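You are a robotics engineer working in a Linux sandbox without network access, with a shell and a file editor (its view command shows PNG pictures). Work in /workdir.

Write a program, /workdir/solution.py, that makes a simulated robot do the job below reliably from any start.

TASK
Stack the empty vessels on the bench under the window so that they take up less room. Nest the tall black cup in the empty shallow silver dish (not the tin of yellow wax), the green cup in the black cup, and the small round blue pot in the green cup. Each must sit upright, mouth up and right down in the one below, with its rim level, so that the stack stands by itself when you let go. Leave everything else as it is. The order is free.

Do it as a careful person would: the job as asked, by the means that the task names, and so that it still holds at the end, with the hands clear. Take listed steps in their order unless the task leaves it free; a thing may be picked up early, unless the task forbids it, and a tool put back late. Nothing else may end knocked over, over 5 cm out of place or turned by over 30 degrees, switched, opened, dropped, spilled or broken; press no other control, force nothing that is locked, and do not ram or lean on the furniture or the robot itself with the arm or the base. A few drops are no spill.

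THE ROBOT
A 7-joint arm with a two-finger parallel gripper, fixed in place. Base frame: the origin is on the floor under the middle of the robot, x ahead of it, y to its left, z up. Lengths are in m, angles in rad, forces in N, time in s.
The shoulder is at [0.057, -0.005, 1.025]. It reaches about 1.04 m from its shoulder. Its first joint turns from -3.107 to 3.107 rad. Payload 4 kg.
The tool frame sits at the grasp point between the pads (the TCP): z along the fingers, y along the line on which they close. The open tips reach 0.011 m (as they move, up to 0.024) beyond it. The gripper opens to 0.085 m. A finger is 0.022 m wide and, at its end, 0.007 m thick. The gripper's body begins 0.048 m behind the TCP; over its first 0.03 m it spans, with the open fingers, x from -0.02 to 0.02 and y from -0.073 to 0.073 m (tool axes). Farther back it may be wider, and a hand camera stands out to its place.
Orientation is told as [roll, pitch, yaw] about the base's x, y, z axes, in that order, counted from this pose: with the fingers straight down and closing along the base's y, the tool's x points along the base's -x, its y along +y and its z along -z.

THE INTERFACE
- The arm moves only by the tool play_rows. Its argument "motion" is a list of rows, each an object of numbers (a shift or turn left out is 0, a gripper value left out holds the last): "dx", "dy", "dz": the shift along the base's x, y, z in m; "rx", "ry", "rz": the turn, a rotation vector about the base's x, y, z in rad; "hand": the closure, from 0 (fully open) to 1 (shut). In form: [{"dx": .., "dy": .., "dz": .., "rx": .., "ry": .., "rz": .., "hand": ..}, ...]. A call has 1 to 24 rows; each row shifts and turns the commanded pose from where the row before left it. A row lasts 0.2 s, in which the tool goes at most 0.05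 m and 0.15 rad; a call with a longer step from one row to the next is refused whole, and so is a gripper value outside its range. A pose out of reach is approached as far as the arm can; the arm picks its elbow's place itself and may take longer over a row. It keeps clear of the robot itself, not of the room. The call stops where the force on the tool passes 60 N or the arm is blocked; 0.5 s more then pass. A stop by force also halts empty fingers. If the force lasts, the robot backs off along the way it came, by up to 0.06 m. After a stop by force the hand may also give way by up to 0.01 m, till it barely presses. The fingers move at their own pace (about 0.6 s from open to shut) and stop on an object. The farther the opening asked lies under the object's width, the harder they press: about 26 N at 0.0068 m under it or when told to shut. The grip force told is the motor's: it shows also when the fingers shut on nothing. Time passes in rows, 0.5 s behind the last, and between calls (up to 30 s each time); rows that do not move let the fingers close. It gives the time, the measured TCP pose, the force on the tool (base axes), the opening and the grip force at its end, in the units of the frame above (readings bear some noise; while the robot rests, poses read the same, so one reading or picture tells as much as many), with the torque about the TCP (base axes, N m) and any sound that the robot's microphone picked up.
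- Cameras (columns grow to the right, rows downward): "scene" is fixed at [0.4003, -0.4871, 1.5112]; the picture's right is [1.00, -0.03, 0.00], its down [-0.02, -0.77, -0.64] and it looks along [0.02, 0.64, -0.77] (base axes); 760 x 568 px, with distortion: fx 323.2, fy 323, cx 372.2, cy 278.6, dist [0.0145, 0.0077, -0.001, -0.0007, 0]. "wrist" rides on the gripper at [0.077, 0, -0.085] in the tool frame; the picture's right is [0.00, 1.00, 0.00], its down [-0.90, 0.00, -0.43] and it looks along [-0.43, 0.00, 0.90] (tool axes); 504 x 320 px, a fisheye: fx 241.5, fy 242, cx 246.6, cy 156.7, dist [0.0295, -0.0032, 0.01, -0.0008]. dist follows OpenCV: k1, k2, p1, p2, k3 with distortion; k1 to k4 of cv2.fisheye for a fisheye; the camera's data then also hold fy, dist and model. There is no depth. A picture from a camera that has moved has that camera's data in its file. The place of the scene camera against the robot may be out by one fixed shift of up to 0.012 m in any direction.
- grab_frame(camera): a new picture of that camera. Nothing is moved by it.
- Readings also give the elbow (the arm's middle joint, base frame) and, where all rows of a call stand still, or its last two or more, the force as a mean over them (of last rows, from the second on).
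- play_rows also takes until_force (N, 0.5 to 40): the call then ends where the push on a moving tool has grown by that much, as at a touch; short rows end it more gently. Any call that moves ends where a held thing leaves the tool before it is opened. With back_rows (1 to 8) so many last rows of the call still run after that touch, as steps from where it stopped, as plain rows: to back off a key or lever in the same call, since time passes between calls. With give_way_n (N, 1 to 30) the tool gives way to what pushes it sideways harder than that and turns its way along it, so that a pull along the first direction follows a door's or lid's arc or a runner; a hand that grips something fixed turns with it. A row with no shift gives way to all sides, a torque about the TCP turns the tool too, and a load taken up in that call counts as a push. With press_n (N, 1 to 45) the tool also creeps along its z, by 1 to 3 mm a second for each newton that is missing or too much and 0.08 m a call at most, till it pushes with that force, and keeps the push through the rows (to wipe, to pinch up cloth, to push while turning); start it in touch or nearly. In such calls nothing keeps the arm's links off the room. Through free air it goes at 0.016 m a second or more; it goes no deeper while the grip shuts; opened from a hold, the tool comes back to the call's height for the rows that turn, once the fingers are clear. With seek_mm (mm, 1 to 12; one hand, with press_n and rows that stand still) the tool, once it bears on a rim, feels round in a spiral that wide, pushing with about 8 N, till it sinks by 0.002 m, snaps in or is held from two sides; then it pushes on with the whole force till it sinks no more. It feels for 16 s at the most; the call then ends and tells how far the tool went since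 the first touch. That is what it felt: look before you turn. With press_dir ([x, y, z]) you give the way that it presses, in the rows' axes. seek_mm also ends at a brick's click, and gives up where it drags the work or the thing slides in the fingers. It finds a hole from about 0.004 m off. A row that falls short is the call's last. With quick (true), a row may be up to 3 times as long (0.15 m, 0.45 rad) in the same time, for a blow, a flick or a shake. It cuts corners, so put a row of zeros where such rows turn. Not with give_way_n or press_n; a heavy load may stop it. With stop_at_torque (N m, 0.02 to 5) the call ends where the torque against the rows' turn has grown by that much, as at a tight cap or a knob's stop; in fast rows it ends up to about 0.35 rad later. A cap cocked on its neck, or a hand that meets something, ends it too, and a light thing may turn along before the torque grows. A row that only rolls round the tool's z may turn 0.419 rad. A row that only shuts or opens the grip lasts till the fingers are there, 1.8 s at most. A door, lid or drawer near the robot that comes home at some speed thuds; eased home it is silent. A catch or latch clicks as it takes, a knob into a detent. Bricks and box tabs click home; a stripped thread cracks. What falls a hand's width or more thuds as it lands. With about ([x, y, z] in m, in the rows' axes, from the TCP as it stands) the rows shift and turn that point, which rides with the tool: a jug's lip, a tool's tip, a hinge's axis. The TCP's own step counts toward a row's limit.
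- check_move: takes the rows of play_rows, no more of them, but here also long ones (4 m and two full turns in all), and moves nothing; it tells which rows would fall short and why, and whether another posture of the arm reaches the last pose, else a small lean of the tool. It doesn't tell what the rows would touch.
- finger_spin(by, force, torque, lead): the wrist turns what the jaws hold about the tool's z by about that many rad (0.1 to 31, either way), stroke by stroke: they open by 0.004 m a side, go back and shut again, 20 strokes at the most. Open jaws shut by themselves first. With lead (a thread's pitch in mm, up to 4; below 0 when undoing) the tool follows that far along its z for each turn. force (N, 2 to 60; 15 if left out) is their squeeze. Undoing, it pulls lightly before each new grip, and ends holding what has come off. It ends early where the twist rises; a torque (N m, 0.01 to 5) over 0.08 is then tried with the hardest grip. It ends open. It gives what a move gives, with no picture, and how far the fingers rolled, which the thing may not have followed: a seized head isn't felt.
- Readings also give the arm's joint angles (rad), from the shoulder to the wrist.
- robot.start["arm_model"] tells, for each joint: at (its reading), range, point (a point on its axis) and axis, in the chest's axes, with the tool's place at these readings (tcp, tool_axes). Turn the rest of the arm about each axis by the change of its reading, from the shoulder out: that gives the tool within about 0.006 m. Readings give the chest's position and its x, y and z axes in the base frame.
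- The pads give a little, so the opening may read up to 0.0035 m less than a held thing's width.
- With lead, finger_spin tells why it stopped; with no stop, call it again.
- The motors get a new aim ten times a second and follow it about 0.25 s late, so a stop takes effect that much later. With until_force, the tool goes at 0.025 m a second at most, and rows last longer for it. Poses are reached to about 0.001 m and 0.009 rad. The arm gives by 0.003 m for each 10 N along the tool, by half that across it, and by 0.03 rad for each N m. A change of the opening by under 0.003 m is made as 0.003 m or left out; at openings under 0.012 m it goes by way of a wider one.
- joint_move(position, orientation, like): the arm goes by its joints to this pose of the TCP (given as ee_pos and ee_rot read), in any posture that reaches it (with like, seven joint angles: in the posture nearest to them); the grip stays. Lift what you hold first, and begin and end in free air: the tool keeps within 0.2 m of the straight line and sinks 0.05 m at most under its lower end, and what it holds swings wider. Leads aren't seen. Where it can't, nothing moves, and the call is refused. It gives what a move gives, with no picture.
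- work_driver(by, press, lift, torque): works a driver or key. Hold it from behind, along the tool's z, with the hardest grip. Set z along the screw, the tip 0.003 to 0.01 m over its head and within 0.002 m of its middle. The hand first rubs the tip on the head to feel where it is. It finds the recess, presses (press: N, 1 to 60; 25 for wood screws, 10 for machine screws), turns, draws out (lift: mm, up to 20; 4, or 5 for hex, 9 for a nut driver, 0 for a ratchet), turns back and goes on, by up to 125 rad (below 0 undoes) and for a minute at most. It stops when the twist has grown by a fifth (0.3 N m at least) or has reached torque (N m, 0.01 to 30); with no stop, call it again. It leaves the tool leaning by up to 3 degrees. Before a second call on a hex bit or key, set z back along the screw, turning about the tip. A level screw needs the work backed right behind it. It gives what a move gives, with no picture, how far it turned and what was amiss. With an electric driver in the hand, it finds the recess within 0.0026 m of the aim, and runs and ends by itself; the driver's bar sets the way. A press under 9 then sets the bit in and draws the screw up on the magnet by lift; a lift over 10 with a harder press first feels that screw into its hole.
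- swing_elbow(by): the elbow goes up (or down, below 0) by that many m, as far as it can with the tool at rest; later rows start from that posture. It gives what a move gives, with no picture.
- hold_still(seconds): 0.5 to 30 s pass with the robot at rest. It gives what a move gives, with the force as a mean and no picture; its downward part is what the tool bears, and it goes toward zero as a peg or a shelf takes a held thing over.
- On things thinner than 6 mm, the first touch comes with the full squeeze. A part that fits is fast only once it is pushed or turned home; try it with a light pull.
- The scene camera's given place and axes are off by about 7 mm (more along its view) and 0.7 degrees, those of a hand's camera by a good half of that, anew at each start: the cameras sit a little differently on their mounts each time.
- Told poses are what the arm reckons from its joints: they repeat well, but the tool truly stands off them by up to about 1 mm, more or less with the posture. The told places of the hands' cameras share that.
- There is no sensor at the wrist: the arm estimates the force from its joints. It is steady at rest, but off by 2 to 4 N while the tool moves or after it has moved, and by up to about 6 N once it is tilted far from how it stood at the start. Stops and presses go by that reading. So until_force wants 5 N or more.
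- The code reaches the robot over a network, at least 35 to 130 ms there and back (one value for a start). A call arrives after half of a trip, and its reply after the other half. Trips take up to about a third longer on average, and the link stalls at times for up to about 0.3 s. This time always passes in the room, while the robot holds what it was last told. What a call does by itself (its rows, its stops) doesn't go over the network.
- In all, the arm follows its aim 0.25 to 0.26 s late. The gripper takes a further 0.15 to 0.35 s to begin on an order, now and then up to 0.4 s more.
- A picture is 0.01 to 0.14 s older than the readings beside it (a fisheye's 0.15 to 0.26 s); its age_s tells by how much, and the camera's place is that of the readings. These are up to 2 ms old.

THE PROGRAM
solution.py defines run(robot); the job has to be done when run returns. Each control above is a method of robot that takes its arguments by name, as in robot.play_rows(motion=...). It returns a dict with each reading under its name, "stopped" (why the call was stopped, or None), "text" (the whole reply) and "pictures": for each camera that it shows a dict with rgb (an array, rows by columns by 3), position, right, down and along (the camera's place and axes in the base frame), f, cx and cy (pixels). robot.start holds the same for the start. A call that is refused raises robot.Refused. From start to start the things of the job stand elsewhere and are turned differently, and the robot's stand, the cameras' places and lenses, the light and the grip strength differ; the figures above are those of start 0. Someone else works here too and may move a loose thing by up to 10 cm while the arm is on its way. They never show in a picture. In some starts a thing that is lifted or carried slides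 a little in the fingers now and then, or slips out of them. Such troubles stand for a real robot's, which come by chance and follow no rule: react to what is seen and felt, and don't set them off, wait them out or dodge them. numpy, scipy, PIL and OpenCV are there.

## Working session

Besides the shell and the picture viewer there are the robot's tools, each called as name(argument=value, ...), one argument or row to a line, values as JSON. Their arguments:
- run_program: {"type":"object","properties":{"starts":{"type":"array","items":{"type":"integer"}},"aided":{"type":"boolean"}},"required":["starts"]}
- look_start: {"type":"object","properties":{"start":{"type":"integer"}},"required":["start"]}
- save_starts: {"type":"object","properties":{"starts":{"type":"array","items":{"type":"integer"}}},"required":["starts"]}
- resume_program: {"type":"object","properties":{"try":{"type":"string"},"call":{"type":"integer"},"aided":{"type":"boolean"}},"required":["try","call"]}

Start 0 reads:
clock: 0.0
ee_pos: [0.265, -0.2672, 1.2013]
ee_rot: [0.0, 0.0, 0.002]
wrist_force: [0.0, 0.0, 0.0]
torque: [0.0, 0.0, 0.0]
finger_gap: 0.0851
grasp_force: 0.2
joint angles: [-0.529, 0.063, 0.435, 1.3, -0.028, 1.784, -2.183]
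elbow: [0.0821, -0.0199, 1.445]
chest position: [-0.0, -0.0001, 1.0248]
chest axes: [[1.0, 0.0004, 0.0], [-0.0004, 1.0, 0.0], [0.0, 0.0, 1.0]]
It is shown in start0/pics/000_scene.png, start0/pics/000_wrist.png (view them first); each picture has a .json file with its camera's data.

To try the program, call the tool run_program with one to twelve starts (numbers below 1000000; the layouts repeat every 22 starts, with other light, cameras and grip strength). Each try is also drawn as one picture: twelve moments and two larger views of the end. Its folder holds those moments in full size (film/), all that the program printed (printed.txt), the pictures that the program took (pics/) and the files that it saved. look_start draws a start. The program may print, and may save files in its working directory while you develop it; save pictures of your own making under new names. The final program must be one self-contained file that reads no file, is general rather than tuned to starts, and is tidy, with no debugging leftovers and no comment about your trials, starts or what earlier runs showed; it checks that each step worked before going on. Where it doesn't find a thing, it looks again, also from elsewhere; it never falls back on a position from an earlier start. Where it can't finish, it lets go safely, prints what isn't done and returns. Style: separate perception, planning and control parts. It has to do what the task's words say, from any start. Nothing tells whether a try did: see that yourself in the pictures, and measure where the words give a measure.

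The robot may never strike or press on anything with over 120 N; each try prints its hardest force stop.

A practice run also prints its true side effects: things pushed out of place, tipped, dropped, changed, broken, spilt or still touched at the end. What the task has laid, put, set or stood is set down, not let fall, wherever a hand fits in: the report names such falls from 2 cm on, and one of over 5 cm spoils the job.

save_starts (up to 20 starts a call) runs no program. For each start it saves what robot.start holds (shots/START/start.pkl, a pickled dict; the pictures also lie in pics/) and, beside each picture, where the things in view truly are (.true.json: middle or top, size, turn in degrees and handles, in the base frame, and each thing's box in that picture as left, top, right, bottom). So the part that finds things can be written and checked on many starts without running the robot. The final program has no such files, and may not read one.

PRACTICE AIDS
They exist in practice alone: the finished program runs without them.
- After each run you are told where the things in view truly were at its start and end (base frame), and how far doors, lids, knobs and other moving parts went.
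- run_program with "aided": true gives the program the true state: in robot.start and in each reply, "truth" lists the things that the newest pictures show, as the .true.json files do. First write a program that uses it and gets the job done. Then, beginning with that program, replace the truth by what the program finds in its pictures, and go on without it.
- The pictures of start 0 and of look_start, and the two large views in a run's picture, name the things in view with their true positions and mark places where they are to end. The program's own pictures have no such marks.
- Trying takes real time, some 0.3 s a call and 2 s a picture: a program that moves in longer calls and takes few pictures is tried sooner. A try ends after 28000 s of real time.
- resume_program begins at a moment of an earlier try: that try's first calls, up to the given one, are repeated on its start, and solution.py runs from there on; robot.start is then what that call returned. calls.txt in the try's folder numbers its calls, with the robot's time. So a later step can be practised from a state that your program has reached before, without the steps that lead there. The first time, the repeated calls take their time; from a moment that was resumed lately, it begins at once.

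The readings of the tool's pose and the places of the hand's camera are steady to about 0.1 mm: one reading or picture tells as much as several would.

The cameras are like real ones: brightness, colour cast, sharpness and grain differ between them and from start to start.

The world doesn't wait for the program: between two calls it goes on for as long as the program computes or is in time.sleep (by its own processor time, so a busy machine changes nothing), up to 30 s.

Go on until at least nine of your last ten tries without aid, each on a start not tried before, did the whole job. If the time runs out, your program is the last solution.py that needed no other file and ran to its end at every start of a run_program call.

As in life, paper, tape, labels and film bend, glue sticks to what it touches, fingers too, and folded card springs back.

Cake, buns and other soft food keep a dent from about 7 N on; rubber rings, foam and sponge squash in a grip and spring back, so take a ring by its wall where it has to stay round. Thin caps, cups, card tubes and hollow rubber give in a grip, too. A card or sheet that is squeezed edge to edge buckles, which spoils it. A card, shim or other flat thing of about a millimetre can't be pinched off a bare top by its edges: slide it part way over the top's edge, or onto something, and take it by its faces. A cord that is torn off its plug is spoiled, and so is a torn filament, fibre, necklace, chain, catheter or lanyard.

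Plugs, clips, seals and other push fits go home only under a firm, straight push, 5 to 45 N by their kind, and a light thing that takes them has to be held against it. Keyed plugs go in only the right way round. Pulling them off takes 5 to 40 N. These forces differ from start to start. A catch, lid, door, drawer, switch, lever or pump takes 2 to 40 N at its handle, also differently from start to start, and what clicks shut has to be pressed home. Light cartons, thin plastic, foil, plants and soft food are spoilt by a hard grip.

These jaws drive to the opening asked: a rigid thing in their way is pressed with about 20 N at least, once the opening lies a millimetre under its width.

```bash
cd /workdir; ls -laR . | head -50; cat start0/pics/*.json; nproc; free -g; python3 -c "import cv2, numpy, scipy; print(cv2.__version__, numpy.__version__, scipy.__version__)"; python3 --version; pip list 2>/dev/null
```

```text
.:
total 16
drwxr-xr-x  4 agent agent 4096 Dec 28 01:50 .
drwxr-xr-x 22 root  root  4096 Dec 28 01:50 ..
drwxr-xr-x  2 agent agent 4096 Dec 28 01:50 pics
drwxr-xr-x  3 agent agent 4096 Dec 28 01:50 start0

./pics:
total 8
drwxr-xr-x 2 agent agent 4096 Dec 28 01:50 .
drwxr-xr-x 4 agent agent 4096 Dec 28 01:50 ..

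./start0:
total 12
drwxr-xr-x 3 agent agent 4096 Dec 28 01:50 .
drwxr-xr-x 4 agent agent 4096 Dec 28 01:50 ..
drwxr-xr-x 2 agent agent 4096 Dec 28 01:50 pics

./start0/pics:
total 916
drwxr-xr-x 2 agent agent   4096 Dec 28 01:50 .
drwxr-xr-x 3 agent agent   4096 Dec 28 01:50 ..
-rw-r--r-- 1 agent agent    275 Jan  1  1970 000_scene.json
-rw-r--r-- 1 agent agent 653201 Jan  1  1970 000_scene.png
-rw-r--r-- 1 agent agent    270 Jan  1  1970 000_wrist.json
-rw-r--r-- 1 agent agent 262930 Jan  1  1970 000_wrist.png
{"position": [0.4003, -0.4871, 1.5112], "right": [0.9996, -0.0265, 0.0], "down": [-0.0203, -0.767, -0.6414], "along": [0.017, 0.6411, -0.7672], "f": 323.2, "cx": 372.2, "cy": 278.6, "fy": 323.0, "dist": [0.0145, 0.0077, -0.001, -0.0007, 0], "model": "radial", "age_s": 0.105}{"position": [0.1888, -0.2678, 1.2856], "right": [-0.0013, 1.0, 0.0005], "down": [0.9022, 0.001, 0.4313], "along": [0.4313, 0.0011, -0.9022], "f": 241.5, "cx": 246.6, "cy": 156.7, "fy": 242.0, "dist": [0.0295, -0.0032, 0.01, -0.0008], "model": "fisheye", "age_s": 0.207}2
               total        used        free      shared  buff/cache   available
Mem:               3           0           3           0           0           3
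Swap:              0           0           0
4.12.0 2.3.5 1.16.1
Python 3.13.15
```

View /workdir/start0/pics/000_scene.png

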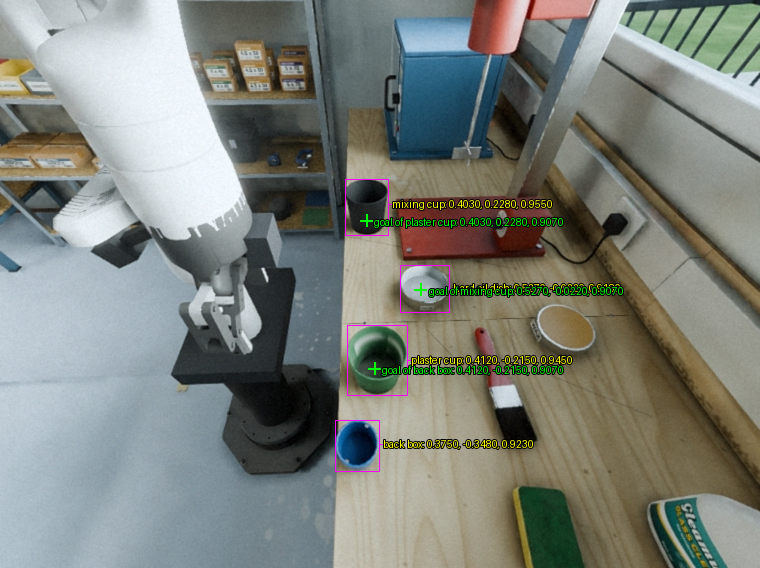

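View /workdir/start0/pics/000_wrist.png

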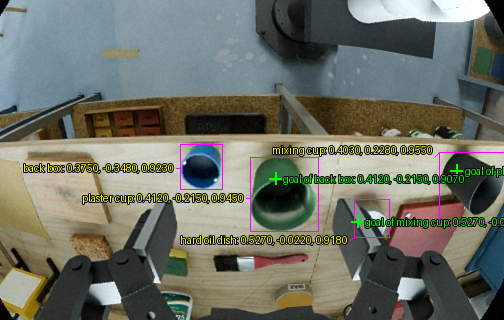

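save_starts(
  starts=[0,1,2,3,4,5,6,7,8,9,10,11,12,13,14,15,16,17,18,19],
)

```text
shots/0: start.pkl, pics/000_scene.true.json, pics/000_wrist.true.json
shots/1: start.pkl, pics/000_scene.true.json, pics/000_wrist.true.json
shots/2: start.pkl, pics/000_scene.true.json, pics/000_wrist.true.json
shots/3: start.pkl, pics/000_scene.true.json, pics/000_wrist.true.json
shots/4: start.pkl, pics/000_scene.true.json, pics/000_wrist.true.json
shots/5: start.pkl, pics/000_scene.true.json, pics/000_wrist.true.json
shots/6: start.pkl, pics/000_scene.true.json, pics/000_wrist.true.json
shots/7: start.pkl, pics/000_scene.true.json, pics/000_wrist.true.json
shots/8: start.pkl, pics/000_scene.true.json, pics/000_wrist.true.json
shots/9: start.pkl, pics/000_scene.true.json, pics/000_wrist.true.json
shots/10: start.pkl, pics/000_scene.true.json, pics/000_wrist.true.json
shots/11: start.pkl, pics/000_scene.true.json, pics/000_wrist.true.json
shots/12: start.pkl, pics/000_scene.true.json, pics/000_wrist.true.json
shots/13: start.pkl, pics/000_scene.true.json, pics/000_wrist.true.json
shots/14: start.pkl, pics/000_scene.true.json, pics/000_wrist.true.json
shots/15: start.pkl, pics/000_scene.true.json, pics/000_wrist.true.json
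shots/16: start.pkl, pics/000_scene.true.json, pics/000_wrist.true.json
shots/17: start.pkl, pics/000_scene.true.json, pics/000_wrist.true.json
shots/18: start.pkl, pics/000_scene.true.json, pics/000_wrist.true.json
shots/19: start.pkl, pics/000_scene.true.json, pics/000_wrist.true.json
```

```bash
cd /workdir; ls -R shots/0; cat shots/0/pics/000_scene.true.json; echo; cat shots/0/pics/000_wrist.true.json; python3 -c "
import pickle
d=pickle.load(open('shots/0/start.pkl','rb'))
for k,v in d.items():
    if k=='pictures':
        for c,p in v.items():
            print(c,{a:(b if a!='rgb' else b.shape) for a,b in p.items()})
    else: print(k,repr(v))
"
```

```text
shots/0:
pics
start.pkl

shots/0/pics:
000_scene.json
000_scene.png
000_scene.true.json
000_wrist.json
000_wrist.png
000_wrist.true.json
{"time_s": 0.0, "things": [{"name": "mixing cup", "centre": [0.403, 0.228, 0.955], "size": [0.11, 0.107, 0.11], "yaw": -121.0, "tilt": 0, "foot_top_z": [0.9, 1.01], "box": [345, 179, 388, 235]}, {"name": "hard oil dish", "centre": [0.527, -0.022, 0.918], "size": [0.11, 0.108, 0.036], "yaw": 0.0, "tilt": 0, "foot_top_z": [0.9, 0.936], "box": [400, 265, 449, 312]}, {"name": "plaster cup", "centre": [0.412, -0.215, 0.945], "size": [0.104, 0.101, 0.09], "yaw": -74.0, "tilt": 0, "foot_top_z": [0.9, 0.99], "box": [347, 325, 407, 395]}, {"name": "back box", "centre": [0.375, -0.348, 0.923], "size": [0.068, 0.068, 0.045], "yaw": -123.0, "tilt": 0, "foot_top_z": [0.9, 0.945], "box": [335, 420, 379, 471]}]}
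{"time_s": 0.0, "things": [{"name": "mixing cup", "centre": [0.403, 0.228, 0.955], "size": [0.11, 0.107, 0.11], "yaw": -121.0, "tilt": 0, "foot_top_z": [0.9, 1.01], "box": [439, 152, 504, 222]}, {"name": "hard oil dish", "centre": [0.527, -0.022, 0.918], "size": [0.11, 0.108, 0.036], "yaw": 0.0, "tilt": 0, "foot_top_z": [0.9, 0.936], "box": [354, 199, 389, 237]}, {"name": "plaster cup", "centre": [0.412, -0.215, 0.945], "size": [0.104, 0.101, 0.09], "yaw": -74.0, "tilt": 0, "foot_top_z": [0.9, 0.99], "box": [250, 157, 318, 231]}, {"name": "back box", "centre": [0.375, -0.348, 0.923], "size": [0.068, 0.068, 0.045], "yaw": -123.0, "tilt": 0, "foot_top_z": [0.9, 0.945], "box": [180, 144, 222, 189]}]}stopped None
text 'clock: 0.0\nee_pos: [0.265, -0.2672, 1.2013]\nee_rot: [0.0, 0.0, 0.002]\nwrist_force: [0.0, 0.0, 0.0]\ntorque: [0.0, 0.0, 0.0]\nfinger_gap: 0.0851\ngrasp_force: 0.2\njoint angles: [-0.529, 0.063, 0.435, 1.3, -0.028, 1.784, -2.183]\nelbow: [0.0821, -0.0199, 1.445]\nchest position: [-0.0, -0.0001, 1.0248]\nchest axes: [[1.0, 0.0004, 0.0], [-0.0004, 1.0, 0.0], [0.0, 0.0, 1.0]]'
clock 0.0
ee_pos [0.265, -0.2672, 1.2013]
ee_rot [0.0, 0.0, 0.002]
wrist_force [0.0, 0.0, 0.0]
torque [0.0, 0.0, 0.0]
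finger_gap 0.0851
grasp_force 0.2
joint angles [-0.529, 0.063, 0.435, 1.3, -0.028, 1.784, -2.183]
elbow [0.0821, -0.0199, 1.445]
chest position [-0.0, -0.0001, 1.0248]
chest axes [[1.0, 0.0004, 0.0], [-0.0004, 1.0, 0.0], [0.0, 0.0, 1.0]]
scene {'position': array([ 0.4003, -0.4871,  1.5112]), 'right': array([ 0.9996, -0.0265,  0.    ]), 'down': array([-0.0203, -0.767 , -0.6414]), 'along': array([ 0.017 ,  0.6411, -0.7672]), 'f': 323.2, 'cx': 372.2, 'cy': 278.6, 'fy': 323.0, 'dist': array([ 0.0145,  0.0077, -0.001 , -0.0007,  0.    ]), 'model': 'radial', 'age_s': 0.105, 'rgb': (568, 760, 3)}
wrist {'position': array([ 0.1888, -0.2678,  1.2856]), 'right': array([-1.3e-03,  1.0e+00,  5.0e-04]), 'down': array([0.9022, 0.001 , 0.4313]), 'along': array([ 0.4313,  0.0011, -0.9022]), 'f': 241.5, 'cx': 246.6, 'cy': 156.7, 'fy': 242.0, 'dist': array([ 0.0295, -0.0032,  0.01  , -0.0008]), 'model': 'fisheye', 'age_s': 0.207, 'rgb': (320, 504, 3)}
arm_model {'at': [-0.52831, 0.06336, 0.43494, 1.30027, -0.02723, 1.78338, -2.18411], 'range': [[-3.05433, 3.05433], [-2.19911, 2.19911], [-3.05433, 3.05433], [0.03491, 2.53073], [-3.05433, 3.05433], [-2.04204, 2.04204], [-3.05433, 3.05433]], 'point': [[0.06, 0.0, -0.1284], [0.0573, -0.0046, 0.0], [0.0656, -0.0169, 0.21], [0.0823, -0.0199, 0.4197], [0.2049, -0.1828, 0.4636], [0.2647, -0.2673, 0.486], [0.2649, -0.2672, 0.3186]], 'axis': [[0.0, 0.0, 1.0], [0.504, 0.8637, 0.0], [-0.0547, 0.0319, -0.998], [0.8203, 0.5713, -0.0267], [-0.5632, 0.7988, -0.2113], [0.8173, 0.5762, -0.0001], [-0.0001, 0.0003, 1.0]], 'slides': [False, False, False, False, False, False, False], 'tcp': [0.2649, -0.2673, 0.1765], 'tool_axes': [[-1.0, -0.0008, -0.0001], [-0.0008, 1.0, -0.0003], [0.0001, -0.0003, -1.0]]}
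```

save_starts(
  starts=[20,21,22,23,24,25,26,27,28,29,30,31,32,33,34,35,36,37,38,39],
)

```text
shots/20: start.pkl, pics/000_scene.true.json, pics/000_wrist.true.json
shots/21: start.pkl, pics/000_scene.true.json, pics/000_wrist.true.json
shots/22: start.pkl, pics/000_scene.true.json, pics/000_wrist.true.json
shots/23: start.pkl, pics/000_scene.true.json, pics/000_wrist.true.json
shots/24: start.pkl, pics/000_scene.true.json, pics/000_wrist.true.json
shots/25: start.pkl, pics/000_scene.true.json, pics/000_wrist.true.json
shots/26: start.pkl, pics/000_scene.true.json, pics/000_wrist.true.json
shots/27: start.pkl, pics/000_scene.true.json, pics/000_wrist.true.json
shots/28: start.pkl, pics/000_scene.true.json, pics/000_wrist.true.json
shots/29: start.pkl, pics/000_scene.true.json, pics/000_wrist.true.json
shots/30: start.pkl, pics/000_scene.true.json, pics/000_wrist.true.json
shots/31: start.pkl, pics/000_scene.true.json, pics/000_wrist.true.json
shots/32: start.pkl, pics/000_scene.true.json, pics/000_wrist.true.json
shots/33: start.pkl, pics/000_scene.true.json, pics/000_wrist.true.json
shots/34: start.pkl, pics/000_scene.true.json, pics/000_wrist.true.json
shots/35: start.pkl, pics/000_scene.true.json, pics/000_wrist.true.json
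shots/36: start.pkl, pics/000_scene.true.json, pics/000_wrist.true.json
shots/37: start.pkl, pics/000_scene.true.json, pics/000_wrist.true.json
shots/38: start.pkl, pics/000_scene.true.json, pics/000_wrist.true.json
shots/39: start.pkl, pics/000_scene.true.json, pics/000_wrist.true.json
```

```bash
cd /workdir; mkdir -p dev; cat > dev/list.py <<'E'
import pickle,json,numpy as np
from PIL import Image
for s in range(40):
    d=pickle.load(open(f'shots/{s}/start.pkl','rb'))
    t={}
    for c in ('scene','wrist'):
        for x in json.load(open(f'shots/{s}/pics/000_{c}.true.json'))['things']:
            t.setdefault(x['name'],x)
    print(s,d['ee_pos'],d['ee_rot'],d['pictures']['scene']['position'],d['pictures']['scene']['along'],d['pictures']['scene']['f'], d['chest position'])
    for k,x in t.items(): print('    ',k,x['centre'],x['size'],x['yaw'],x['foot_top_z'])
for g in range(0,24,6):
    M=Image.new('RGB',(760*3,568*2))
    for i in range(6):
        d=pickle.load(open(f'shots/{g+i}/start.pkl','rb'))
        M.paste(Image.fromarray(d['pictures']['scene']['rgb']),(760*(i%3),568*(i//3)))
    M.save(f'dev/m{g}.png')
E
python3 dev/list.py
```

```text
0 [0.265, -0.2672, 1.2013] [0.0, 0.0, 0.002] [ 0.4003 -0.4871  1.5112] [ 0.017   0.6411 -0.7672] 323.2 [-0.0, -0.0001, 1.0248]
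     mixing cup [0.403, 0.228, 0.955] [0.11, 0.107, 0.11] -121.0 [0.9, 1.01]
     hard oil dish [0.527, -0.022, 0.918] [0.11, 0.108, 0.036] 0.0 [0.9, 0.936]
     plaster cup [0.412, -0.215, 0.945] [0.104, 0.101, 0.09] -74.0 [0.9, 0.99]
     back box [0.375, -0.348, 0.923] [0.068, 0.068, 0.045] -123.0 [0.9, 0.945]
1 [0.1694, 0.3358, 1.2012] [0.0, 0.0, 0.0] [0.3964 0.4936 1.5079] [-0.1805 -0.3148 -0.9318] 291.0 [0.0001, 0.0002, 1.0247]
     mixing cup [0.31, 0.424, 0.955] [0.11, 0.107, 0.11] -114.0 [0.9, 1.01]
     hard oil dish [0.247, 0.279, 0.918] [0.11, 0.108, 0.036] -46.0 [0.9, 0.936]
     plaster cup [0.433, 0.127, 0.945] [0.104, 0.101, 0.09] -121.0 [0.9, 0.99]
     back box [0.585, -0.018, 0.923] [0.068, 0.068, 0.045] -47.0 [0.9, 0.945]Traceback (most recent call last):
  File "/workdir/dev/list.py", line 10, in <module>
    for k,x in t.items(): print('    ',k,x['centre'],x['size'],x['yaw'],x['foot_top_z'])
                                                     ~^^^^^^^^
KeyError: 'size'
```

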